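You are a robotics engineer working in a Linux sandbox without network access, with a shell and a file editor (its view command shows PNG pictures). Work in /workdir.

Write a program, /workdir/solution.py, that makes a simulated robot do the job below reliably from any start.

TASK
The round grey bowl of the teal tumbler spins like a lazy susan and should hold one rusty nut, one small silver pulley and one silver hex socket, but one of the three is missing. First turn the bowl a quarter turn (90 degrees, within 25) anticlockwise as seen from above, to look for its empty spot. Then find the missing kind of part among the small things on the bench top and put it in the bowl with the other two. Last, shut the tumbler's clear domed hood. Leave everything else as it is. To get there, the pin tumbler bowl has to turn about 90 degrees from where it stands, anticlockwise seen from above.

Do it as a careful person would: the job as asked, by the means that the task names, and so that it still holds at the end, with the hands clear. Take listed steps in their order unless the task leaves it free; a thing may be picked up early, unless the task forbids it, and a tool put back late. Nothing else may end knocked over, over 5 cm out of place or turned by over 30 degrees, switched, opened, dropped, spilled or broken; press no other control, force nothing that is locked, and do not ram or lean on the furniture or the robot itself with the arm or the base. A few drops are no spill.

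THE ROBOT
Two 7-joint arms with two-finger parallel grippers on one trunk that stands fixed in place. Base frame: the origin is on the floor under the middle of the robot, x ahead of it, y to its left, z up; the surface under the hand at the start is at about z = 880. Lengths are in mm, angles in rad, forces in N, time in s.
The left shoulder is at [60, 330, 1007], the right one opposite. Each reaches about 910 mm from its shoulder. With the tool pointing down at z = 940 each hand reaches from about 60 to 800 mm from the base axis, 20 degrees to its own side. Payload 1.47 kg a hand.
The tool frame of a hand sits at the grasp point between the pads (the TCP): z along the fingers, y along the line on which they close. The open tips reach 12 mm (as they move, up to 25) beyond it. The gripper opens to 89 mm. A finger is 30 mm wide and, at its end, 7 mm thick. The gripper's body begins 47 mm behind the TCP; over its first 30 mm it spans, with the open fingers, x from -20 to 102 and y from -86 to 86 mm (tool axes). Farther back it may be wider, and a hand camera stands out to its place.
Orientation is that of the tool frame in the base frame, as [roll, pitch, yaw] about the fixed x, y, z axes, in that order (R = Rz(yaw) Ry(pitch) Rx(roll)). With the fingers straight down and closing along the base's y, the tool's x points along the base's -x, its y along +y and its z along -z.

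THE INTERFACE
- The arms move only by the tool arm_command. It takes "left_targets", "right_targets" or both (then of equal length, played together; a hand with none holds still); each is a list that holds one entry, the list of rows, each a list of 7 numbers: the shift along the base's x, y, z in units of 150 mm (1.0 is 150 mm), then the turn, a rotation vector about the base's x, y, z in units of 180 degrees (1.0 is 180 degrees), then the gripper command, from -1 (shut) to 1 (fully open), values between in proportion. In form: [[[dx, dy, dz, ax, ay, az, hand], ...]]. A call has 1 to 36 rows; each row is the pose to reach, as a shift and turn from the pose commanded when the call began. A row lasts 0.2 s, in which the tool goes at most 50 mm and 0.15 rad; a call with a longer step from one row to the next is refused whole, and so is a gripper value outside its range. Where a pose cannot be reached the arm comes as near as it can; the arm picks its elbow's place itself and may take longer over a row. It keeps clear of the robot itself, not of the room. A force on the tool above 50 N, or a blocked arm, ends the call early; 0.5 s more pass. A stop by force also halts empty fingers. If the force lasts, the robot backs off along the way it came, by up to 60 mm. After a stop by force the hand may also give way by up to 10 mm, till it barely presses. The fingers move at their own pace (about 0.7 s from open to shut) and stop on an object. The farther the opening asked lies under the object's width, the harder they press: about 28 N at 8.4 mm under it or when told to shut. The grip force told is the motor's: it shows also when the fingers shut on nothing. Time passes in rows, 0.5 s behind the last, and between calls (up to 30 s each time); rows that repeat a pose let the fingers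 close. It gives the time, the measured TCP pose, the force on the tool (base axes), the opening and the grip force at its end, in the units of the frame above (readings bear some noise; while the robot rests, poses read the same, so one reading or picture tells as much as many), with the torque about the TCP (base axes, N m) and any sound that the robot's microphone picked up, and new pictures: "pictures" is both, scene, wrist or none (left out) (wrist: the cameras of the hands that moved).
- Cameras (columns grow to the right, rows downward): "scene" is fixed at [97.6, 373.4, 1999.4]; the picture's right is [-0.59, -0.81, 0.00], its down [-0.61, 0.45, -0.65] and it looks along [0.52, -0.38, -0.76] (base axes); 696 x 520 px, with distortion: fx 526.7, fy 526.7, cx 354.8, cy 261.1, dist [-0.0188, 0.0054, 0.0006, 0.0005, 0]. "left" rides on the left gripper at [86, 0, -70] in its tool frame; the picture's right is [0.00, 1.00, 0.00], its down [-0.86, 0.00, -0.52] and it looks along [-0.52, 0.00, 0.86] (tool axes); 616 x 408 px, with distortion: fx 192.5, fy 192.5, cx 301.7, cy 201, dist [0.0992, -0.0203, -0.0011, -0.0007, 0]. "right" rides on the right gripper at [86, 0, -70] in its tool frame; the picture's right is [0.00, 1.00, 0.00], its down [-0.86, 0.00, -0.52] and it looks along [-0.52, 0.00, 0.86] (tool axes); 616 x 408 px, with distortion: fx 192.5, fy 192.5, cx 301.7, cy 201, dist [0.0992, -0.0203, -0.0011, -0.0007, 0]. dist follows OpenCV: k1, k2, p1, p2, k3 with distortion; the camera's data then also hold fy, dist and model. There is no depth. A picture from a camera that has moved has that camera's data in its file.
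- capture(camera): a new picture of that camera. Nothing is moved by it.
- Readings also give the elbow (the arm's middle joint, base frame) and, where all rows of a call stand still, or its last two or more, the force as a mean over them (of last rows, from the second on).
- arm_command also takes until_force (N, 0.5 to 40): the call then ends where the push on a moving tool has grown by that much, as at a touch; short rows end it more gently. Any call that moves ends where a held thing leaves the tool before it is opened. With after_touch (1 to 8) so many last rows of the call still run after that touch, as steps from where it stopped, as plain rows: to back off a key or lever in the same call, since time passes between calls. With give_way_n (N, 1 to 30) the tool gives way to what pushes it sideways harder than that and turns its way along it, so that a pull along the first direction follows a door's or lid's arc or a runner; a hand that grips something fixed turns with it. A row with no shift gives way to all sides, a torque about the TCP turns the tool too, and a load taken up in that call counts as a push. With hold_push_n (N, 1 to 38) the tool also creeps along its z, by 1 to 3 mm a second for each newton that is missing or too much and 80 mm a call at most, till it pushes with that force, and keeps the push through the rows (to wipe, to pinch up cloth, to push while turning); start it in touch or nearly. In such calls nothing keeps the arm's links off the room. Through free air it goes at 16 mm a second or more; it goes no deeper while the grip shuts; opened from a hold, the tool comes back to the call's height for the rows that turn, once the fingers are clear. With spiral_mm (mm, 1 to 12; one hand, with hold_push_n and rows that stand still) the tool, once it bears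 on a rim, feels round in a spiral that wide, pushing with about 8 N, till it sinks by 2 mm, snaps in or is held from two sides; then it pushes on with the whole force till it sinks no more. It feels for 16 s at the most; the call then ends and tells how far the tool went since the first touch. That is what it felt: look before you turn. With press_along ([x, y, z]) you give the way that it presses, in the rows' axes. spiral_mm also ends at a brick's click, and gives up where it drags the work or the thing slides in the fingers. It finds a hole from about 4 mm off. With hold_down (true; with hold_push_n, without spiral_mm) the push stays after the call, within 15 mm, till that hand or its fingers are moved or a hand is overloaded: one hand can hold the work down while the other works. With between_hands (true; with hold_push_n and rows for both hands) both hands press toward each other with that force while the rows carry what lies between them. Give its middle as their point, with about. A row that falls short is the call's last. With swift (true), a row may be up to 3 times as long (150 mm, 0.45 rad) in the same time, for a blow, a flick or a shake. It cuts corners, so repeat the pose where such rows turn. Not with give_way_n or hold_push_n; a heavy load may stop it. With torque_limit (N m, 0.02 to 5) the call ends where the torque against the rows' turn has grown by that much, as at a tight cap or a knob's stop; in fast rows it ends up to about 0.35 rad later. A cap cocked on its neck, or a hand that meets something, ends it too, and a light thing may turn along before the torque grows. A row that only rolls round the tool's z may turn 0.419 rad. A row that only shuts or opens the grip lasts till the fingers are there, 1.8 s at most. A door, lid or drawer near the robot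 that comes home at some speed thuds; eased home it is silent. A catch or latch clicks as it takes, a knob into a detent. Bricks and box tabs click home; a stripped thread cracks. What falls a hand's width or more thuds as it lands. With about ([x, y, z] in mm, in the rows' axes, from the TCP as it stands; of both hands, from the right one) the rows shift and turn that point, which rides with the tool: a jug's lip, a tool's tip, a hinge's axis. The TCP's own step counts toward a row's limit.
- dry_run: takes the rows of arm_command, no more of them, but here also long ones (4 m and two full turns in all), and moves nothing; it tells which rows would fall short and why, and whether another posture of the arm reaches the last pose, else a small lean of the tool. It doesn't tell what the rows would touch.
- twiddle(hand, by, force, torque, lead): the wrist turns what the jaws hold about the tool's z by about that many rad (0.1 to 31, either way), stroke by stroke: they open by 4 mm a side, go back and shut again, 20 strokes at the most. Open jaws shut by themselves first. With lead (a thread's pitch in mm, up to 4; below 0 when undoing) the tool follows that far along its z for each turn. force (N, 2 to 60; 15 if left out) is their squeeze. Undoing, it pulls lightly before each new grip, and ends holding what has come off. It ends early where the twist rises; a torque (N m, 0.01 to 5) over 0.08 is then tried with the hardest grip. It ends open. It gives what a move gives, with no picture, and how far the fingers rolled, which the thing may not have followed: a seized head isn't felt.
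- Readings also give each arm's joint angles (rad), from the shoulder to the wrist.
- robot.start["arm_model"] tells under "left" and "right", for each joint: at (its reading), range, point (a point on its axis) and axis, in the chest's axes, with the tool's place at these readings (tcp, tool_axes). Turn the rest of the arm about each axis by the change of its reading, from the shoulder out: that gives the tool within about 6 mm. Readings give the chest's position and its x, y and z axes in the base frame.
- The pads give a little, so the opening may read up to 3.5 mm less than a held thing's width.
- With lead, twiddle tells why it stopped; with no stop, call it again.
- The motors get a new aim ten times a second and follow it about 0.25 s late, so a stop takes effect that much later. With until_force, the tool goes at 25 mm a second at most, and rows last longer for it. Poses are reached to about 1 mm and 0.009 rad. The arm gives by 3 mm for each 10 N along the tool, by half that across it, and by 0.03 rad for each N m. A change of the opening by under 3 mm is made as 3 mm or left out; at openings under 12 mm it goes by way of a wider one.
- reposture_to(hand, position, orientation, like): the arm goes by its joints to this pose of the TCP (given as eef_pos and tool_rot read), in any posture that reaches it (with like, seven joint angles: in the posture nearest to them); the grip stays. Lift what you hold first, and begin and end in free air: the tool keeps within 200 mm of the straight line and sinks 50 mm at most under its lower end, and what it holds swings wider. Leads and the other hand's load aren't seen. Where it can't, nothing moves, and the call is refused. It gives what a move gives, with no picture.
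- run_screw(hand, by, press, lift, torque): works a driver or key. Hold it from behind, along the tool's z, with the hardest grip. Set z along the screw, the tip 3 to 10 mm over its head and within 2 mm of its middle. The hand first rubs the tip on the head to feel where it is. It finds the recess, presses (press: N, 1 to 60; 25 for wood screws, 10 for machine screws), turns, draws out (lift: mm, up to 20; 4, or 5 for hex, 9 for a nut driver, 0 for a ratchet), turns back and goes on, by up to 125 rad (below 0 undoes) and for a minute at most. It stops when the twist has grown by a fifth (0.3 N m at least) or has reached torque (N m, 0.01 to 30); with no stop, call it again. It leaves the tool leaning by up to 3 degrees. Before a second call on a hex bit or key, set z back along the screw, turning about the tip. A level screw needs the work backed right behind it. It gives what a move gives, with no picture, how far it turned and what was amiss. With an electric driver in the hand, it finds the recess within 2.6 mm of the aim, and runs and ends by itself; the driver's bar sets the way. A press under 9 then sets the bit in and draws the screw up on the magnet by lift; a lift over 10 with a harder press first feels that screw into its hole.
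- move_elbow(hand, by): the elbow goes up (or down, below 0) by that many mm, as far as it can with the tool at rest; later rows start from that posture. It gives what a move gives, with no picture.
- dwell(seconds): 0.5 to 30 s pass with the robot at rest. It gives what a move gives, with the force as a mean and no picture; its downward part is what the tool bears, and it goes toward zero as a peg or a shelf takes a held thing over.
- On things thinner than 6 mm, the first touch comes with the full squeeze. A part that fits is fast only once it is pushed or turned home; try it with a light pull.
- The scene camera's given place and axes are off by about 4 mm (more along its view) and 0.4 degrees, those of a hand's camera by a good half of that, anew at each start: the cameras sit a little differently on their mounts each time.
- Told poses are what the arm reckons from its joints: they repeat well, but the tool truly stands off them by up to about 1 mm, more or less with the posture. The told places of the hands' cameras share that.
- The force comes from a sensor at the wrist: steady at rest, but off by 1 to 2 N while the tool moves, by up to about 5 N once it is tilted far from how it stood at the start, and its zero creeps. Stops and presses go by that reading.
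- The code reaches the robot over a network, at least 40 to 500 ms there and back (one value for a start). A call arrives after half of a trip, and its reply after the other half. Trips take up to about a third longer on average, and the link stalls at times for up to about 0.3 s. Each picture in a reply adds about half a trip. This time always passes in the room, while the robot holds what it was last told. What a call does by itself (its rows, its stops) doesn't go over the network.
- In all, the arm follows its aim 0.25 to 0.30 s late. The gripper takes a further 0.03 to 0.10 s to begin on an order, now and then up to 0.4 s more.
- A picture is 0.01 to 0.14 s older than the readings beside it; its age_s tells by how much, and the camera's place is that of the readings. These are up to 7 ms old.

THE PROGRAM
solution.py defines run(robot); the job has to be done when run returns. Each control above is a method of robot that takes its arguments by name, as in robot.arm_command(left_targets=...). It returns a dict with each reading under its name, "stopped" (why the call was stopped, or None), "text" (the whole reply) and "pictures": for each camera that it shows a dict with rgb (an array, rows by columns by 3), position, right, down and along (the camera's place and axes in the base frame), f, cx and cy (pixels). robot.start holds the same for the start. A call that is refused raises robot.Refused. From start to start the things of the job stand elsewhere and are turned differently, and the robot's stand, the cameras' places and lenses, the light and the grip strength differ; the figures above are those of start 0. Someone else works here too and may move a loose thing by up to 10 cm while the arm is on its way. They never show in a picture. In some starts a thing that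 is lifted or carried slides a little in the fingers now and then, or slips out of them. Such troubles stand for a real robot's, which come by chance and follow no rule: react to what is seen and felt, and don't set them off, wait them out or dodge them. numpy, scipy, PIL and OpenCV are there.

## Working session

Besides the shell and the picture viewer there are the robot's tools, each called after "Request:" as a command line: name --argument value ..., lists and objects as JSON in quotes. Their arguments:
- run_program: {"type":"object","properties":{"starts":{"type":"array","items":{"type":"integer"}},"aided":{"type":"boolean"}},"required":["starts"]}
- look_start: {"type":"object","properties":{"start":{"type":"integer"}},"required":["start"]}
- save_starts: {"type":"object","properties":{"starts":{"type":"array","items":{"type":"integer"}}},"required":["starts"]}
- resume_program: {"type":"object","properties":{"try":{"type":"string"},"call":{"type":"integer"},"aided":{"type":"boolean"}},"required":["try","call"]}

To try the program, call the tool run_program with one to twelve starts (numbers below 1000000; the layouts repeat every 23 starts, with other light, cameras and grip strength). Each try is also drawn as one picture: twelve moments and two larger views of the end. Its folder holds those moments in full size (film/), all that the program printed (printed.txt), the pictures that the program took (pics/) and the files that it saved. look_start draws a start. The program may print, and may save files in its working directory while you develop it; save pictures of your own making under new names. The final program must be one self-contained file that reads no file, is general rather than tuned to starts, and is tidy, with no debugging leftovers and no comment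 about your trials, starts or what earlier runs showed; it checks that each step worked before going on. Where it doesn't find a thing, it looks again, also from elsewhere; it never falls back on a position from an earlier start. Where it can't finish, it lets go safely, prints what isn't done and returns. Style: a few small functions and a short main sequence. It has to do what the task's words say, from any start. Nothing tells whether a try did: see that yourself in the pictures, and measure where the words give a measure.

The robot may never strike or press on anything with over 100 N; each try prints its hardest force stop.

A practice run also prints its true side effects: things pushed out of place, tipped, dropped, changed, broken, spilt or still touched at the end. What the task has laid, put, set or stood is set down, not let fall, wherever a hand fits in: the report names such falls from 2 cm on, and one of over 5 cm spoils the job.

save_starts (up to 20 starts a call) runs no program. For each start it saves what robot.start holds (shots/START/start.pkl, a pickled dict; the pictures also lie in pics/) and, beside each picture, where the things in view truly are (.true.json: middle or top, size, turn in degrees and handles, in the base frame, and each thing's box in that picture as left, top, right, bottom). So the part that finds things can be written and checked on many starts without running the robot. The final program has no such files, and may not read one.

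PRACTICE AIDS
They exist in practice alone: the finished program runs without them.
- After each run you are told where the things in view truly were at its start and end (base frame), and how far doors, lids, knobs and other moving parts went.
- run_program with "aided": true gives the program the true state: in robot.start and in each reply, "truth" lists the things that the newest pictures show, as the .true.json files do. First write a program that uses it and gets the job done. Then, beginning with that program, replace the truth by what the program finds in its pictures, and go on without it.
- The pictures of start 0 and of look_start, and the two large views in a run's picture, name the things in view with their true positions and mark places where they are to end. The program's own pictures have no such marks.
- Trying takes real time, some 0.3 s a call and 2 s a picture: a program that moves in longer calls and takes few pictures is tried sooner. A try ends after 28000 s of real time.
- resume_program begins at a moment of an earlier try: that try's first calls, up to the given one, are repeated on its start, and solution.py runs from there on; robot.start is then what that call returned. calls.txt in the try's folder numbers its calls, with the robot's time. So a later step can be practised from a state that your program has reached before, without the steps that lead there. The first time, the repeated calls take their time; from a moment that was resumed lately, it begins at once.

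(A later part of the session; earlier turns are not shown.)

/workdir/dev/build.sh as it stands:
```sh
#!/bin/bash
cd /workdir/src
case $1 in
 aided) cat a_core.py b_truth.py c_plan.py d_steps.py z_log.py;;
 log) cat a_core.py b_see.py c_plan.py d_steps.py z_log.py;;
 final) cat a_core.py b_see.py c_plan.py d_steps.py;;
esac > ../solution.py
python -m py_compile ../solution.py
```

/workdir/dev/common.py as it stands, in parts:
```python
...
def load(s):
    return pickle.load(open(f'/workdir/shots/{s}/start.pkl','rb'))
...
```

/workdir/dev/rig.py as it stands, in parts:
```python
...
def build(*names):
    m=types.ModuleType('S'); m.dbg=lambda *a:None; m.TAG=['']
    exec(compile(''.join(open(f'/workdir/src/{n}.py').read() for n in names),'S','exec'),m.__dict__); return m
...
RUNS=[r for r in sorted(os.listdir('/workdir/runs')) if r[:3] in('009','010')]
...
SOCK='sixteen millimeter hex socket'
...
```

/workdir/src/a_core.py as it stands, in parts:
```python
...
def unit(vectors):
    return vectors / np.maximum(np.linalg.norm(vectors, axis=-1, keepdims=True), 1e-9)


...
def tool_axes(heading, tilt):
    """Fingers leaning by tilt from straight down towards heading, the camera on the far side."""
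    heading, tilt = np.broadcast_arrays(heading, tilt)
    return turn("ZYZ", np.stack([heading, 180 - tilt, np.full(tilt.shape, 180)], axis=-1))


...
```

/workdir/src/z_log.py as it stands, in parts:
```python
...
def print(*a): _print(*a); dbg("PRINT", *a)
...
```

```bash
cd /workdir && cat dev/rig.py dev/common.py dev/m1.py; ls dev runs
```

```text
import sys, os, types, time; sys.path.insert(0,'/workdir/dev')
from common import *
np.set_printoptions(precision=1,suppress=True,linewidth=200)
def build(*names):
    m=types.ModuleType('S'); m.dbg=lambda *a:None; m.TAG=['']
    exec(compile(''.join(open(f'/workdir/src/{n}.py').read() for n in names),'S','exec'),m.__dict__); return m
MP=np.array([85.6,0,-69.4]); MA=np.array([[0,1,0],[-0.8558,0,-0.5173],[-0.5173,0,0.8558]])
def entries(run):
    """[(tag, picture, state, fake hand)]"""
    log=pickle.load(open(f'/workdir/runs/{run}/log.pkl','rb')); out=[]
    for i,t,p,st,e in frames(run):
        j=i
        while 'left_eef_pos' not in log[j]: j-=1
        rot=Rotation.from_matrix(Rc(p).T@MA); pos=p['position']-rot.apply(MP)
        h=types.SimpleNamespace(pos=pos,rot=rot,opening=log[j]['left_grip_width'],camera_shift=np.zeros(3))
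        h.measured=lambda h=h:(h.pos,h.rot); h.read=lambda n,h=h:h.opening
        out.append((t,p,st,h))
    return out
RUNS=[r for r in sorted(os.listdir('/workdir/runs')) if r[:3] in('009','010')]
def Bof(st): return np.array(st['pin tumbler bowl']['centre'])*[1,1,0]
SOCK='sixteen millimeter hex socket'
def calibrated(S,run):
    """[(tag, view, state)] with the camera calibrated"""
    E=entries(run); f=f'/workdir/runs/{run}/shift.npy'
    if not os.path.exists(f): np.save(f,S.camera_error([S.View(e[1],e[3]) for e in E if e[0] in('tumbler','bowl')][:3]))
    sh=np.load(f); out=[]
    for t,p,st,h in E:
        h.camera_shift=sh; out.append((t,S.View(p,h),st))
    return out
def surveys(E):
    """[(survey views, near view, grasp view, socket truth)]"""
    out=[]; i=0
    while i<len(E):
        if E[i][0]=='survey':
            j=i
            while j<len(E) and E[j][0]=='survey': j+=1
            near=E[j] if j<len(E) and E[j][0]=='near' else None
            out.append(([e[1] for e in E[i:j]],near and near[1],(near or E[j-1])[2][SOCK],E[j-1][2][SOCK])); i=j
        else: i+=1
    return out
import pickle, json, glob, numpy as np, cv2
from PIL import Image, ImageDraw
def load(s):
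    return pickle.load(open(f'/workdir/shots/{s}/start.pkl','rb'))
def truth(s):
    return {t['name']:t for t in json.load(open(f'/workdir/shots/{s}/pics/000_scene.true.json'))['things']}
def Kd(p):
    K=np.array([[p['f'],0,p['cx']],[0,p.get('fy',p['f']),p['cy']],[0,0,1.]]); return K,np.array(p['dist'],float)
def Rc(p): return np.array([p['right'],p['down'],p['along']],float)
def proj(p,X):
    X=np.atleast_2d(np.array(X,float)); c=(X-np.array(p['position']))@Rc(p).T
    x,y=c[:,0]/c[:,2],c[:,1]/c[:,2]; k1,k2,p1,p2,k3=p['dist']; r2=x*x+y*y
    g=1+k1*r2+k2*r2*r2+k3*r2**3
    xd=x*g+2*p1*x*y+p2*(r2+2*x*x); yd=y*g+p1*(r2+2*y*y)+2*p2*x*y
    return np.c_[p['f']*xd+p['cx'],p.get('fy',p['f'])*yd+p['cy']]
def ray(p,uv):
    K,D=Kd(p); n=cv2.undistortPointsIter(np.array(uv,float).reshape(-1,1,2),K,D,None,None,(3,50,1e-9)).reshape(-1,2)
    d=np.c_[n,np.ones(len(n))]@Rc(p); return d/np.linalg.norm(d,axis=1)[:,None]
def onplane(p,uv,val,ax=2):
    d=ray(p,uv); o=np.array(p['position']); t=(val-o[ax])/d[:,ax]; return o+d*t[:,None]
def crop(p,X,half,out):
    u,v=proj(p,X)[0]; s=out/(2*half)
    M=np.array([[s,0,out/2-s*u],[0,s,out/2-s*v]])
    return cv2.warpAffine(p['rgb'],M,(out,out),flags=cv2.INTER_CUBIC)
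def grid(ims,n):
    ims=list(ims)
    while len(ims)%n: ims.append(np.zeros_like(ims[0]))
    return np.vstack([np.hstack(ims[i:i+n]) for i in range(0,len(ims),n)])
def save(a,f): Image.fromarray(a).save(f)
def pic(path):
    p=json.load(open(path.replace('.png','.json'))); p['rgb']=np.array(Image.open(path).convert('RGB'))
    for k in('position','right','down','along','dist'): p[k]=np.array(p[k],float)
    return p
def zoom(p,box,s):
    x0,y0,x1,y1=box
    M=np.array([[s,0,-s*x0],[0,s,-s*y0]],float)
    return cv2.warpAffine(p['rgb'],M,(int((x1-x0)*s),int((y1-y0)*s)),flags=cv2.INTER_CUBIC)
def ortho(p,x0,x1,y0,y1,z,res=1.0):
    xs=np.arange(x1,x0,-res); ys=np.arange(y1,y0,-res)
    X,Y=np.meshgrid(xs,ys,indexing='ij'); uv=proj(p,np.c_[X.ravel(),Y.ravel(),np.full(X.size,z)]).reshape(*X.shape,2).astype(np.float32)
    return cv2.remap(p['rgb'],uv[...,0],uv[...,1],cv2.INTER_CUBIC)
def tri(pp):
    A=np.zeros((3,3));r=np.zeros(3);L=[]
    for p,uv in pp:
        d=ray(p,[uv])[0]; o=p['position']; M=np.eye(3)-np.outer(d,d);A+=M;r+=M@o;L.append((M,o))
    X=np.linalg.solve(A,r); return X,[round(float(np.linalg.norm(M@(X-o))),1) for M,o in L]
from scipy.spatial.transform import Rotation
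def fk(m,q,chest=np.array([0,0,1006.9])):
    """joint points, axes, tcp, tool axes (columns)"""
    R=np.eye(3); t=np.zeros(3); P=[];A=[]
    for p,a,q0,qq in zip(m['point'],m['axis'],m['at'],q):
        p=R@np.array(p)+t; a=R@np.array(a); a/=np.linalg.norm(a); P.append(p+chest);A.append(a)
        S=Rotation.from_rotvec(a*(qq-q0)).as_matrix(); R=S@R; t=S@(t-p)+p
    return np.array(P),np.array(A),R@np.array(m['tcp'])+t+chest,R@np.array(m['tool_axes']).T
def frames(run):
    """[(index, tag, picture, state, entry)] of a logged run"""
    log=pickle.load(open(f'/workdir/runs/{run}/log.pkl','rb'))
    files=sorted(glob.glob(f'/workdir/runs/{run}/pics/*_left.png'))
    es=[(i,e) for i,e in enumerate(log) if 'left' in (e['pictures'] or {})]
    assert len(files)==len(es),(run,len(files),len(es))
    return [(i,e['tag'],pic(f),e['state'],e) for (i,e),f in zip(es,files)]
import sys; sys.path.insert(0,'dev')
from common import *
fr=frames(sys.argv[1])
print([(i,t) for i,t,*_ in fr])
sel=[int(a) for a in sys.argv[2:]]
ims=[]
for k in sel:
    a=fr[k][2]['rgb'].copy(); cv2.putText(a,f"{k} {fr[k][1]}",(5,20),0,0.6,(255,0,0),2); ims.append(a)
if ims: save(grid(ims,3),'/tmp/m.png')
dev:
a.png
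b.png
base.py
build.sh
clear.py
clear2.py
clear3.py
clear4.py
common.py
e1.py
e2.py
e3.py
e4.py
e_lay.py
ik.py
m1.py
post.py
post2.py
rig.py
scene0.png
scene1.png
scene2.png
scene3.png
show.py
t_bowl.py
t_cal.py
t_col.py
t_det.py
t_det2.py
t_det3.py
t_diff.py
t_edges.py
t_find.py
t_fit.py
t_hood.py
t_hood2.py
t_hood3.py
t_map.py
t_patch.py
t_tip.py
t_tip2.py
t_wood.py
tri.py

runs:
003_start2
004_start2
005_start20
006_start20
007_start20
007_start3
008_start0
008_start20
008_start3
009_start28
009_start31
009_start32
009_start34
009_start38
009_start43
009_start45
010_start24
010_start27
010_start34
010_start43
```

```bash
cd /workdir && bash dev/build.sh log && echo built
```

```text
built
```

Request:
run_program --starts '[100,112]'

```text
start 100: the program ran to its end; ended at 263 s after 152 calls; force stops 0; side effects: none; picture: runs/011_start100/film.png
truly, at the start (base frame, mm): pin tumbler bowl middle [664.0, 30.0, 988.0], turned to -0.0 degrees (shut 0.0, open 360.0); sixteen millimeter hex socket middle [371.0, -300.0, 897.0], turned 143.0 degrees; pin tumbler bowl floor top [664.0, 30.0, 976.0], turned -90.0 degrees; pin tumbler hood middle [766.0, 30.0, 1227.0], turned to 110.0 degrees (shut 0.0, open 110.0); powder coat oven door middle [535.0, 470.0, 1068.0], turned to -0.0 degrees (shut 0.0, open 85.0); paint shaker lid middle [659.0, -350.0, 1124.0], turned to -0.0 degrees (shut 0.0, open 110.0); powder coat oven timer dial middle [531.0, 348.0, 924.0], turned to 0.0 degrees (shut 0.0, open 120.0); settled yellow quart paint can middle [425.0, -550.0, 941.0], turned -90.0 degrees; paint shaker timer dial middle [541.0, -432.0, 924.0], turned to 0.0 degrees (shut 0.0, open 120.0); powder coat oven heat dial middle [531.0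, 470.0, 924.0], turned to 0.0 degrees (shut 0.0, open 120.0); paint shaker start button middle [546.0, -270.0, 905.0], slid to -0.0 (shut 0.0, open 3.0); paint shaker cradle middle [664.0, -350.0, 998.0], slid to -0.0 (shut -30.0, open 30.0); lead screw coupler middle [558.0, 200.0, 892.0], turned 90.0 degrees; paint shaker middle [670.0, -350.0, 1000.0], turned -90.0 degrees
truly, at the end (base frame, mm): pin tumbler bowl middle [664.0, 30.0, 988.0], turned to 89.5 degrees (shut 0.0, open 360.0); sixteen millimeter hex socket middle [641.0, 41.0, 993.0], turned 142.0 degrees; pin tumbler bowl floor top [664.0, 30.0, 976.0], turned 0.0 degrees; pin tumbler hood middle [652.0, 30.0, 1054.0], turned to -0.0 degrees (shut 0.0, open 110.0); settled yellow quart paint can middle [425.0, -550.0, 941.0], turned -90.0 degrees; belt pulley middle [664.0, 0.0, 984.0], turned 180.0 degrees; pin tumbler timer dial middle [551.0, -32.0, 924.0], turned to 0.0 degrees (shut 0.0, open 120.0); pin tumbler start button middle [556.0, 90.0, 905.0], slid to -0.0 (shut 0.0, open 3.0)
truly, parts that move: pin tumbler bowl turns from 0 (shut) to 360 (open) degrees: -0 at the start, -0 to 89.8 on the way, 89.5 at the end; pin tumbler hood turns from 0 (shut) to 110 (open) degrees: 110 at the start, -0 to 110 on the way, -0 at the end; powder coat oven door turns from 0 (shut) to 85 (open) degrees: -0 at the start, -0 to -0 on the way, -0 at the end; paint shaker lid turns from 0 (shut) to 110 (open) degrees: -0 at the start, -0 to -0 on the way, -0 at the end; powder coat oven timer dial turns from 0 (shut) to 120 (open) degrees: 0 at the start, 0 to 0 on the way, 0 at the end; paint shaker timer dial turns from 0 (shut) to 120 (open) degrees: 0 at the start, 0 to 0 on the way, 0 at the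 end; powder coat oven heat dial turns from 0 (shut) to 120 (open) degrees: 0 at the start, 0 to 0 on the way, 0 at the end; paint shaker start button slides from 0 (shut) to 3 (open) mm: -0 at the start, -0 to -0 on the way, -0 at the end

start 112: the program ran to its end; ended at 700 s after 471 calls; force stops 0; side effects: none; picture: runs/011_start112/film.png
truly, at the start (base frame, mm): pin tumbler bowl middle [714.0, 80.0, 988.0], turned to -0.0 degrees (shut 0.0, open 360.0); sixteen millimeter hex socket middle [792.0, -105.0, 897.0], turned -153.0 degrees; pin tumbler bowl floor top [714.0, 80.0, 976.0], turned -90.0 degrees; pin tumbler hood middle [816.0, 80.0, 1227.0], turned to 110.0 degrees (shut 0.0, open 110.0); powder coat oven door middle [585.0, 520.0, 1068.0], turned to -0.0 degrees (shut 0.0, open 85.0); settled yellow quart paint can middle [475.0, -500.0, 941.0], turned -90.0 degrees; paint shaker lid middle [709.0, -300.0, 1124.0], turned to -0.0 degrees (shut 0.0, open 110.0); powder coat oven timer dial middle [581.0, 398.0, 924.0], turned to 0.0 degrees (shut 0.0, open 120.0); paint shaker timer dial middle [591.0, -382.0, 924.0], turned to 0.0 degrees (shut 0.0, open 120.0); paint shaker start button middle [596.0, -220.0, 905.0], slid to -0.0 (shut 0.0, open 3.0); powder coat oven heat dial middle [581.0, 520.0, 924.0], turned to 0.0 degrees (shut 0.0, open 120.0); lead screw coupler middle [608.0, 250.0, 892.0], turned 90.0 degrees
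truly, at the end (base frame, mm): pin tumbler bowl middle [714.0, 80.0, 988.0], turned to 88.4 degrees (shut 0.0, open 360.0); sixteen millimeter hex socket middle [501.0, -5.0, 897.0], turned -149.0 degrees; pin tumbler bowl floor top [714.0, 80.0, 976.0], turned -2.0 degrees; pin tumbler hood middle [816.0, 80.0, 1227.0], turned to 110.0 degrees (shut 0.0, open 110.0); pin tumbler timer dial middle [601.0, 18.0, 924.0], turned to 0.0 degrees (shut 0.0, open 120.0); pin tumbler start button middle [606.0, 140.0, 905.0], slid to -0.0 (shut 0.0, open 3.0); belt pulley middle [713.0, 50.0, 984.0], turned 178.0 degrees; pin tumbler middle [720.0, 80.0, 990.0], turned -90.0 degrees; lead screw coupler middle [608.0, 250.0, 892.0], turned 90.0 degrees; powder coat oven timer dial middle [581.0, 398.0, 924.0], turned to 0.0 degrees (shut 0.0, open 120.0); paint shaker start button middle [596.0, -220.0, 905.0], slid to -0.0 (shut 0.0, open 3.0); settled yellow quart paint can middle [475.0, -500.0, 941.0], turned -90.0 degrees; paint shaker lid middle [709.0, -300.0, 1124.0], turned to -0.0 degrees (shut 0.0, open 110.0)
truly, parts that move: pin tumbler bowl turns from 0 (shut) to 360 (open) degrees: -0 at the start, -0.9 to 88.5 on the way, 88.4 at the end; pin tumbler hood turns from 0 (shut) to 110 (open) degrees: 110 at the start, 110 to 110 on the way, 110 at the end; powder coat oven door turns from 0 (shut) to 85 (open) degrees: -0 at the start, -0 to -0 on the way, -0 at the end; paint shaker lid turns from 0 (shut) to 110 (open) degrees: -0 at the start, -0 to -0 on the way, -0 at the end; powder coat oven timer dial turns from 0 (shut) to 120 (open) degrees: 0 at the start, 0 to 0 on the way, 0 at the end; paint shaker timer dial turns from 0 (shut) to 120 (open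) degrees: 0 at the start, 0 to 0 on the way, 0 at the end; paint shaker start button slides from 0 (shut) to 3 (open) mm: -0 at the start, -0 to -0 on the way, -0 at the end; powder coat oven heat dial turns from 0 (shut) to 120 (open) degrees: 0 at the start, 0 to 0 on the way, 0 at the end
Trying again: there is no room for the hand round the hex socket
Trying again: there is no room for the hand round the hex socket
Trying again: there is no room for the hand round the hex socket
Trying again: there is no room for the hand round the hex socket
Trying again: there is no room for the hand round the hex socket
Trying again: there is no room for the hand round the hex socket
Trying again: there is no room for the hand round the hex socket
Not done: adding the missing part, shutting the hood (the hex socket could not be brought to the bowl)
```

```bash
cd /workdir; cat runs/011_start100/notes.txt; echo; cat runs/011_start112/notes.txt | head -70
```

```text
rough [652.3  38.    0. ] 0.0 shift [ 1.  -3.  -1.5]
bowl [664.9  30.7] 0.2 0.88 [  1. -27.] 0.79 [-28.   0.] 0.14 [-47.  17.]
left 90.0
rim 5.9 [ 3.8 -2.6 -0.1]
rim end 5.9 [ 2.5 -0.2 -0.3]
bowl [664.4  30.2] 0.3 0.92 [ 20. -18.] 0.81 [-18. -21.] 0.10 [-22. -47.]
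left 42.676952
rim 4.3 [ 5.7 -6.2  0.2]
rim end 4.3 [ 4.7 -2.9 -0.1]
bowl [665.3  30. ] 0.3 0.91 [27. -0.] 0.87 [  2. -30.] 0.10 [-50.  14.]
left -0.67097473
parts 0.88 [-292. -328.] None 0.47 [-133.  352.] 90 0.45 [-94. 260.] 0
plan [-294. -327.  916.] (-20.0, 10.0, 49.0, 13.0)
width 25.1 [ 0.  -0.4  0.1]
plan [ -23.   10. 1012.] (-22.0, 10.0, 43.1, 9.6)
   [ 91 stopped: stopped in row 11 (left hand): the force on the tool changed [-0.3, 0.0, 0.6] ]
touched down at [0.6 0.2 0.3] [-0.3  0.   0.6] 25.1
bowl [665.6  30.5] 0.2 0.92 [27. -0.] 0.84 [  2. -30.] 0.33 [-21.  12.]
gain 57.9
hood 111.0 8.3 5.7
tab 70.0 [ 0.6 -3.7  2.5] [ 0.2  0.3  0.4  1.3 -1.9  0.6  1.7]
swung 70.0 [-3.9 -0.7  2.8] [ 0.3  0.1  0.4  2.1 -2.7  1.5  2.6]
hood 74.0 12.4 5.4
tab 70.0 [ 0.2 -4.6 -0.3] [ 0.5 -0.   0.2  1.6 -0.7  0.9  0.9]
swung 70.0 [-1.5 -2.7 -0.2] [ 0.4 -0.2  0.5  2.4 -2.   0.9  2.4]
hood 37.0 8.0 4.5
tab 70.0 [-2.2 -1.8  0.1] [ 0.6 -0.2  0.1  1.9 -0.5  0.9  0.9]
swung 70.0 [-1.8 -4.5 -0.4] [ 0.5 -0.1  0.3  2.3 -1.8  0.7  2.2]
   [ 142 stopped: stopped in row 18 (left hand): the force on the tool changed [-1.9, -0.4, 0.6] ]
home True [-0.9 -0.4  1.1] [-1.9 -0.4  0.6]
hood 1.0 7.3 5.0

rough [700.  78.   0.] 0.0 shift [ 0.5 -3.5 -3.5]
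bowl [714.3  80.2] -0.2 0.86 [  1. -27.] 0.83 [-28.  -0.] 0.11 [-28.  46.]
left 90.0
rim 5.5 [ 7.9 -2.2 -0.7]
rim end 5.5 [ 3.4  1.5 -0.4]
bowl [713.2  79.8] -0.3 0.90 [ 20. -19.] 0.86 [-19. -20.] 0.12 [-23. -47.]
left 44.45179
rim 5.1 [ 8.4 -5.  -0.5]
rim end 5.1 [ 9.5 -2.   0.2]
bowl [714.8  80. ] -0.2 0.90 [27. -1.] 0.92 [  1. -30.] 0.11 [-50.  15.]
left 0.9835968
parts 0.61 [  80. -185.] None 0.46 [-132.  351.] 80 0.46 [-94. 258.] 0
plan [  68. -184.  915.] (-6.0, 55.0, 31.0, 3.8)
width 25.0 [ 0.8 -1.2 -1.8]
plan [-224.  -85.  915.] (-4.0, 55.0, 49.0, 13.0)
   [ 88 stopped: stopped in row 11 (left hand): the force on the tool changed [0.8, -1.3, -1.9] ]
touched down at [ 0.5 -0.5  0.3] [ 0.8 -1.3 -1.9] 25.0
bowl [714.2  80.2] -0.2 0.92 [28. -1.] 0.88 [  2. -30.] 0.10 [-36. -41.]
gain 10.6
parts 0.95 [-210.  -86.] None 0.46 [-92. 257.] 0 0.34 [-113.  167.] 80
plan [-212.  -85.  916.] (-32.0, 10.0, 49.0, 13.0)
width 25.4 [ 0.4 -0.6 -0.7]
plan [ -23.   10. 1012.] (-20.0, 10.0, 31.4, -1000.0)
PRINT Trying again: there is no room for the hand round the hex socket
plan [-214.  -85.  916.] (-30.0, 10.0, 49.4, 13.0)
   [ 141 stopped: stopped in row 10 (left hand): the force on the tool changed [0.5, -1.0, -0.2] ]
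touched down at [0.1 0.2 0.3] [ 0.5 -1.  -0.2] 25.4
bowl [714.5  80.2] -0.3 0.92 [27. -1.] 0.87 [  1. -30.] 0.10 [-51.   7.]
gain 9.9
parts 0.95 [-211.  -86.] None 0.49 [-133.  351.] 90 0.46 [-87. 259.] 0
plan [-213.  -85.  916.] (-32.0, 10.0, 49.0, 13.0)
width 25.4 [ 0.3 -0.7 -0.9]
plan [ -23.   10. 1012.] (-20.0, 10.0, 31.4, -1000.0)
PRINT Trying again: there is no room for the hand round the hex socket
plan [-216.  -87.  916.] (-28.0, 10.0, 49.4, 13.0)
   [ 194 stopped: stopped in row 11 (left hand): the force on the tool changed [0.6, -1.0, -0.5] ]
touched down at [ 0.2 -0.1  0.2] [ 0.6 -1.  -0.5] 25.4
bowl [715.   80.2] -0.2 0.92 [27. -1.] 0.87 [  1. -30.] 0.09 [-50.  15.]
gain 9.8
parts 0.95 [-215.  -87.] None 0.46 [-132.  351.] 90 0.45 [-91. 259.] 0
plan [-217.  -86.  916.] (-26.0, 10.0, 49.0, 13.0)
width 25.0 [ 0.5 -0.7 -0.8]
plan [ -23.   10. 1012.] (-20.0, 10.0, 31.0, -1000.0)
PRINT Trying again: there is no room for the hand round the hex socket
plan [-214.  -85.  916.] (-30.0, 10.0, 49.0, 13.0)
   [ 247 stopped: stopped in row 10 (left hand): the force on the tool changed [0.6, -0.9, -0.4] ]
touched down at [-0.2 -1.2  0.8] [ 0.6 -0.9 -0.4] 25.0
bowl [714.7  80.2] -0.2 0.90 [27. -1.] 0.85 [  1. -30.] 0.10 [-50.  15.]
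gain 7.9
parts 0.95 [-211.  -86.] None 0.46 [-132.  351.] 90 0.46 [-91. 258.] 0
plan [-213.  -85.  916.] (-32.0, 10.0, 49.0, 13.0)
width 25.4 [ 0.6 -0.6 -0.5]
plan [ -23.   10. 1012.] (-20.0, 10.0, 31.4, -1000.0)
PRINT Trying again: there is no room for the hand round the hex socket
plan [-214.  -85.  916.] (-30.0, 10.0, 49.4, 13.0)
   [ 300 stopped: stopped in row 11 (left hand): the force on the tool changed [0.0, -0.6, -0.5] ]
touched down at [ 0.2 -0.5 -0. ] [ 0.  -0.6 -0.5] 25.4
bowl [714.8  80.3] -0.2 0.94 [27. -1.] 0.87 [  1. -30.] 0.10 [-50.   7.]
gain 12.0
parts 0.95 [-212.  -86.] None 0.47 [-93. 258.] 0 0.46 [-132.  351.] 90
plan [-214.  -85.  916.] (-30.0, 10.0, 49.0, 13.0)
width 25.4 [ 0.2 -0.9 -0.4]
plan [ -23.   10. 1012.] (-20.0, 10.0, 31.4, -1000.0)
PRINT Trying again: there is no room for the hand round the hex socket
plan [-214.  -85.  916.] (-30.0, 10.0, 49.4, 13.0)
   [ 353 stopped: stopped in row 11 (left hand): the force on the tool changed [0.2, -1.0, -0.4] ]
touched down at [-0.1 -0.7 -0.3] [ 0.2 -1.  -0.4] 25.4
bowl [714.8  80.2] -0.3 0.92 [27. -1.] 0.88 [  1. -30.] 0.10 [-51.   7.]
gain 14.1
parts 0.95 [-211.  -86.] None 0.47 [-133.  350.] 80 0.44 [-93. 257.] 0
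```

View /workdir/runs/011_start100/film.png

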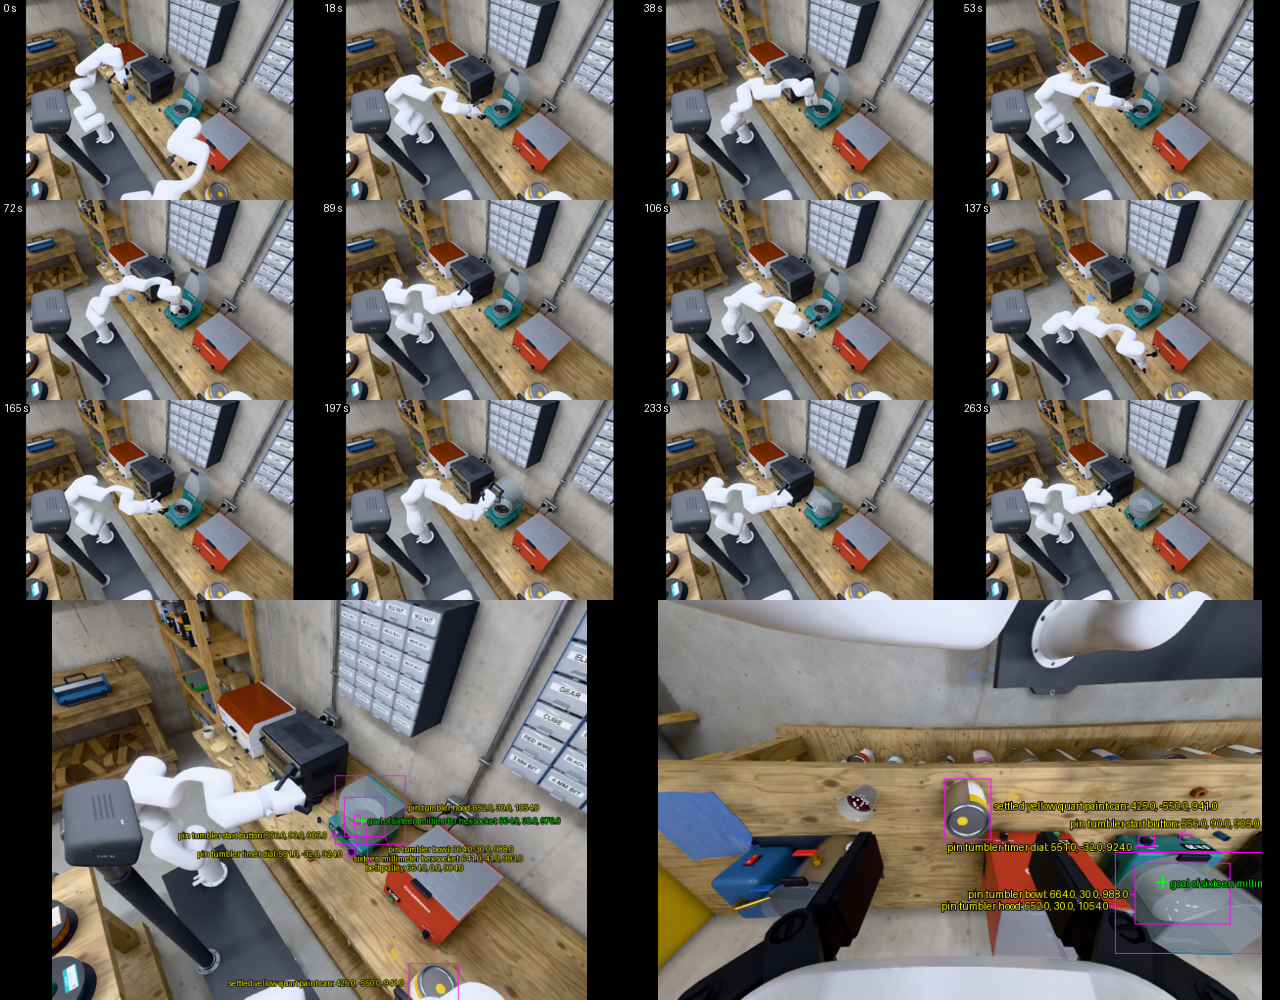

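```bash
cd /workdir && cat > /tmp/r.py <<'E'
import sys; sys.path.insert(0,'/workdir/dev')
from rig import *
S=build('a_core','b_see','c_plan')
for s in (0,20,3,5):
    st=load(s); print(s, st['chest position'], st['arm_model']['left']['point'][:2])
for r in ('011_start112','011_start100'):
    log=pickle.load(open(f'/workdir/runs/{r}/log.pkl','rb')); st=log[0]
    print(r, st['chest position'], st['arm_model']['left']['point'][:2])
sh=np.add(st['chest position'], st['arm_model']['left']['point'][0]); print(sh)
def wd(pos,h,t):
    ax=S.tool_axes(h,t).as_matrix(); along=ax[:,2]; fl=pos-247*along
    ac=S.unit(np.cross(sh-fl,along)); w=fl+76*np.cross(along,ac); return np.linalg.norm(w-sh)
for B in ((714,30),(714,80),(714,180),(664,30)):
  for t in (10,12,14):
    print(B,t,[round(wd(np.array([B[0]-23,B[1]+10,z]),-20,t)) for z in (1012,1056,1076,1101)])
E
python /tmp/r.py; python dev/show.py 008_start20 0 2>/dev/null | head -5; cat dev/show.py
```

```text
0 [0.0, 0.0, 1006.9] [[60.0, 330.0, 0.0], [60.0, 330.0, 0.0]]
20 [0.1, -0.1, 1007.1] [[60.0, 330.0, 0.0], [60.0, 330.0, 0.0]]
3 [-0.1, 0.0, 1007.2] [[60.0, 330.0, 0.0], [60.0, 330.0, 0.0]]
5 [0.2, 0.1, 1007.0] [[60.0, 330.0, 0.0], [60.0, 330.0, 0.0]]
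011_start112 [-0.0, -0.0, 1006.9] [[60.0, 330.0, 0.0], [60.0, 330.0, 0.0]]
011_start100 [0.2, -0.2, 1007.0] [[60.0, 330.0, 0.0], [60.0, 330.0, 0.0]]
[  60.2  329.8 1007. ]
(714, 30) 10 [623, 641, 650, 661]
(714, 30) 12 [614, 632, 641, 652]
(714, 30) 14 [605, 623, 632, 643]
(714, 80) 10 [605, 623, 632, 645]
(714, 80) 12 [596, 614, 623, 635]
(714, 80) 14 [587, 605, 614, 626]
(714, 180) 10 [579, 598, 608, 620]
(714, 180) 12 [570, 589, 599, 611]
(714, 180) 14 [561, 580, 590, 602]
(664, 30) 10 [581, 600, 610, 623]
(664, 30) 12 [572, 591, 601, 614]
(664, 30) 14 [563, 583, 592, 605]
import pickle, sys, numpy as np
np.set_printoptions(precision=2,suppress=True,linewidth=200)
log=pickle.load(open(f'/workdir/runs/{sys.argv[1]}/log.pkl','rb'))
for i in range(int(sys.argv[2]),min(int(sys.argv[3]),len(log))):
    e=log[i]
    if 'left_eef_pos' in e and e['call']!='capture': print(i,e['call'][:3],e['tag'],e['time_s'],np.round(e['left_eef_pos']),np.array(e['left_tool_rot']),np.array(e['left_joint angles']),np.round(e['left_elbow']),e['left_grip_width'],e['left_wrist_force'],(e['stopped'] or '')[:70])
```

```bash
cd /workdir && cat > /tmp/r.py <<'E'
import sys; sys.path.insert(0,'/workdir/dev')
from rig import *
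for s in range(23):
    T={}
    for f in glob.glob(f'/workdir/shots/{s}/pics/*.true.json'):
        for t in json.load(open(f))['things']: T[t['name']]=t
    B=np.array(T['pin tumbler bowl']['centre']); k=T.get(SOCK)
    print(s,B[:2], None if not k else (np.array(k['centre'])-B)[:2])
for r in RUNS+['008_start0','008_start20','008_start3']:
    log=pickle.load(open(f'/workdir/runs/{r}/log.pkl','rb'))
    sh=np.array([60,330,1007.]); best=(0,)
    for i,e in enumerate(log):
        if 'left_eef_pos' not in e: continue
        pos=np.array(e['left_eef_pos']); along=Rotation.from_euler('xyz',e['left_tool_rot']).apply([0,0,1]); fl=pos-247*along
        ac=np.cross(sh-fl,along); ac/=np.linalg.norm(ac); w=fl+76*np.cross(along,ac); d=np.linalg.norm(w-sh)
        if d>best[0]: best=(d,i,pos,np.array(e['left_joint angles']))
    print(r,best)
E
python /tmp/r.py; cat old/*steps* | grep -n -A14 "def put_in_bowl" | head -40
```

```text
0 [614. 130.] [ -33. -157.]
1 [614. 130.] [-297. -154.]
2 [664. 130.] [-233. -176.]
3 [614. 130.] [-217. -269.]
4 [614. 130.] [-286. -220.]
5 [614.  80.] [  -4. -166.]
6 [714. 130.] [-283. -270.]
7 [714.  80.] [-185.  -91.]
8 [664.  30.] [-293. -330.]
9 [664. 180.] [-168. -368.]
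10 [614. 130.] [-268. -248.]
11 [714. 130.] [-206.  -53.]
12 [664.  80.] [-110. -199.]
13 [614. 130.] [-282. -249.]
14 [664. 130.] [-235. -177.]
15 [614. 130.] [ -74. -189.]
16 [614. 130.] [-111. -183.]
17 [614. 130.] [-164. -300.]
18 [664.  80.] [-180. -107.]
19 [614. 130.] [-280. -369.]
20 [714.  80.] [  78. -185.]
21 [614. 130.] [-227. -317.]
22 [664.  30.] [ -91. -209.]
009_start28 (np.float64(634.6857947230338), 58, array([607.3, -87.7, 966.1]), array([ 0.6,  0.9,  0.3,  0.8, -0.4,  1.5,  1.5]))
009_start31 (np.float64(625.2296778865305), 58, array([ 368.8, -298.9,  964.9]), array([ 1.1,  0.8,  0.1,  0.9, -0.2,  1.3,  0.9]))
009_start32 (np.float64(581.9500234632164), 124, array([ 639.9,  190. , 1105.2]), array([ 0.1,  0.3,  0.1,  1.3,  0. ,  1.4, -0.2]))
009_start34 (np.float64(633.2287869619067), 90, array([ 690.6,  140.4, 1105.4]), array([ 3. , -0.7, -2.3,  0.8, -0.6,  1.6,  0.1]))
009_start38 (np.float64(553.987679682157), 94, array([ 591.3,  140.9, 1105.7]), array([ 0.5,  0.2, -0.2,  1.5,  0.1,  1.3, -0.1]))
009_start43 (np.float64(646.5740246108196), 100, array([ 691. ,   90.1, 1105.5]), array([ 0.6,  0.9, -0.9,  0.5,  0.7,  1.7, -0.2]))
009_start45 (np.float64(621.3555841056175), 158, array([ 640. ,   40.4, 1100.5]), array([ 0.5,  0.5, -0. ,  1. , -0. ,  1.5,  0. ]))
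010_start24 (np.float64(641.0845793836143), 140, array([ 621.7,  146.1, 1146.3]), array([ 0.2,  0.6,  0.3,  0.7, -0.4,  1.9,  1.6]))
010_start27 (np.float64(638.4653174791257), 139, array([ 620.7,  146. , 1146.9]), array([ 0.4,  0.6, -0.1,  0.8, -0.1,  1.8,  1.5]))
010_start34 (np.float64(648.7323883221165), 131, array([ 687.5,  147. , 1102.1]), array([ 0.4,  0.8, -0.3,  0.4,  0.1,  1.8,  1. ]))
010_start43 (np.float64(648.8288162225616), 127, array([ 686.8,   99.1, 1103.7]), array([ 0.5,  0.9, -0.3,  0.4,  0.1,  1.8,  0.6]))
008_start0 (np.float64(586.371176223144), 51, array([579.1, -28.1, 965.6]), array([ 0.8,  0.6, -0.3,  1.3, -0. ,  1.3,  1.5]))
008_start20 (np.float64(646.8154660447034), 79, array([ 689.9,   90.3, 1106.6]), array([ 0.6,  0.9, -1. ,  0.5,  0.8,  1.7, -0.2]))
008_start3 (np.float64(551.0410005525679), 102, array([ 591.1,  140.8, 1100. ]), array([ 0.6,  0.2, -0.3,  1.5,  0.1,  1.3, -0.1]))
79:def put_in_bowl(hand, room, part, contents):
80-    width = float(hand.read("grip_width"))
81-    place = plan_grasp(hand, room, part, empty_spot(room.tumbler, contents), [UPRIGHT], width)
82-    dbg("place", np.round(room.tumbler.local(place.pos)), place[1:])
83-    home, rot = room.tumbler.at(HOME), tool_axes(place.heading, place.tilt)
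84-    go_home(hand, room)
85-    hand.move(*route(hand, room, place.pos + (RIM - FLOOR + 30) * UP, home, rot)[::-1])
86-    lower(hand, place.pos, min(place.opening, width + 12))
87-
88-
89-def empty_spot(tumbler, contents):
90-    """The place on the bowl's floor that is farthest from its wall and from the parts in it."""
91-    spots = tumbler.at([(x, y, FLOOR) for x, y in product(range(-24, 25, 3), repeat=2)])
92-    room = [np.linalg.norm(spots - part.foot, axis=1) - part.kind.radius for part in contents]
93-    room.append(FLOOR_RADIUS - 10 - np.linalg.norm(spots - tumbler.at([0, 0, FLOOR]), axis=1))
```

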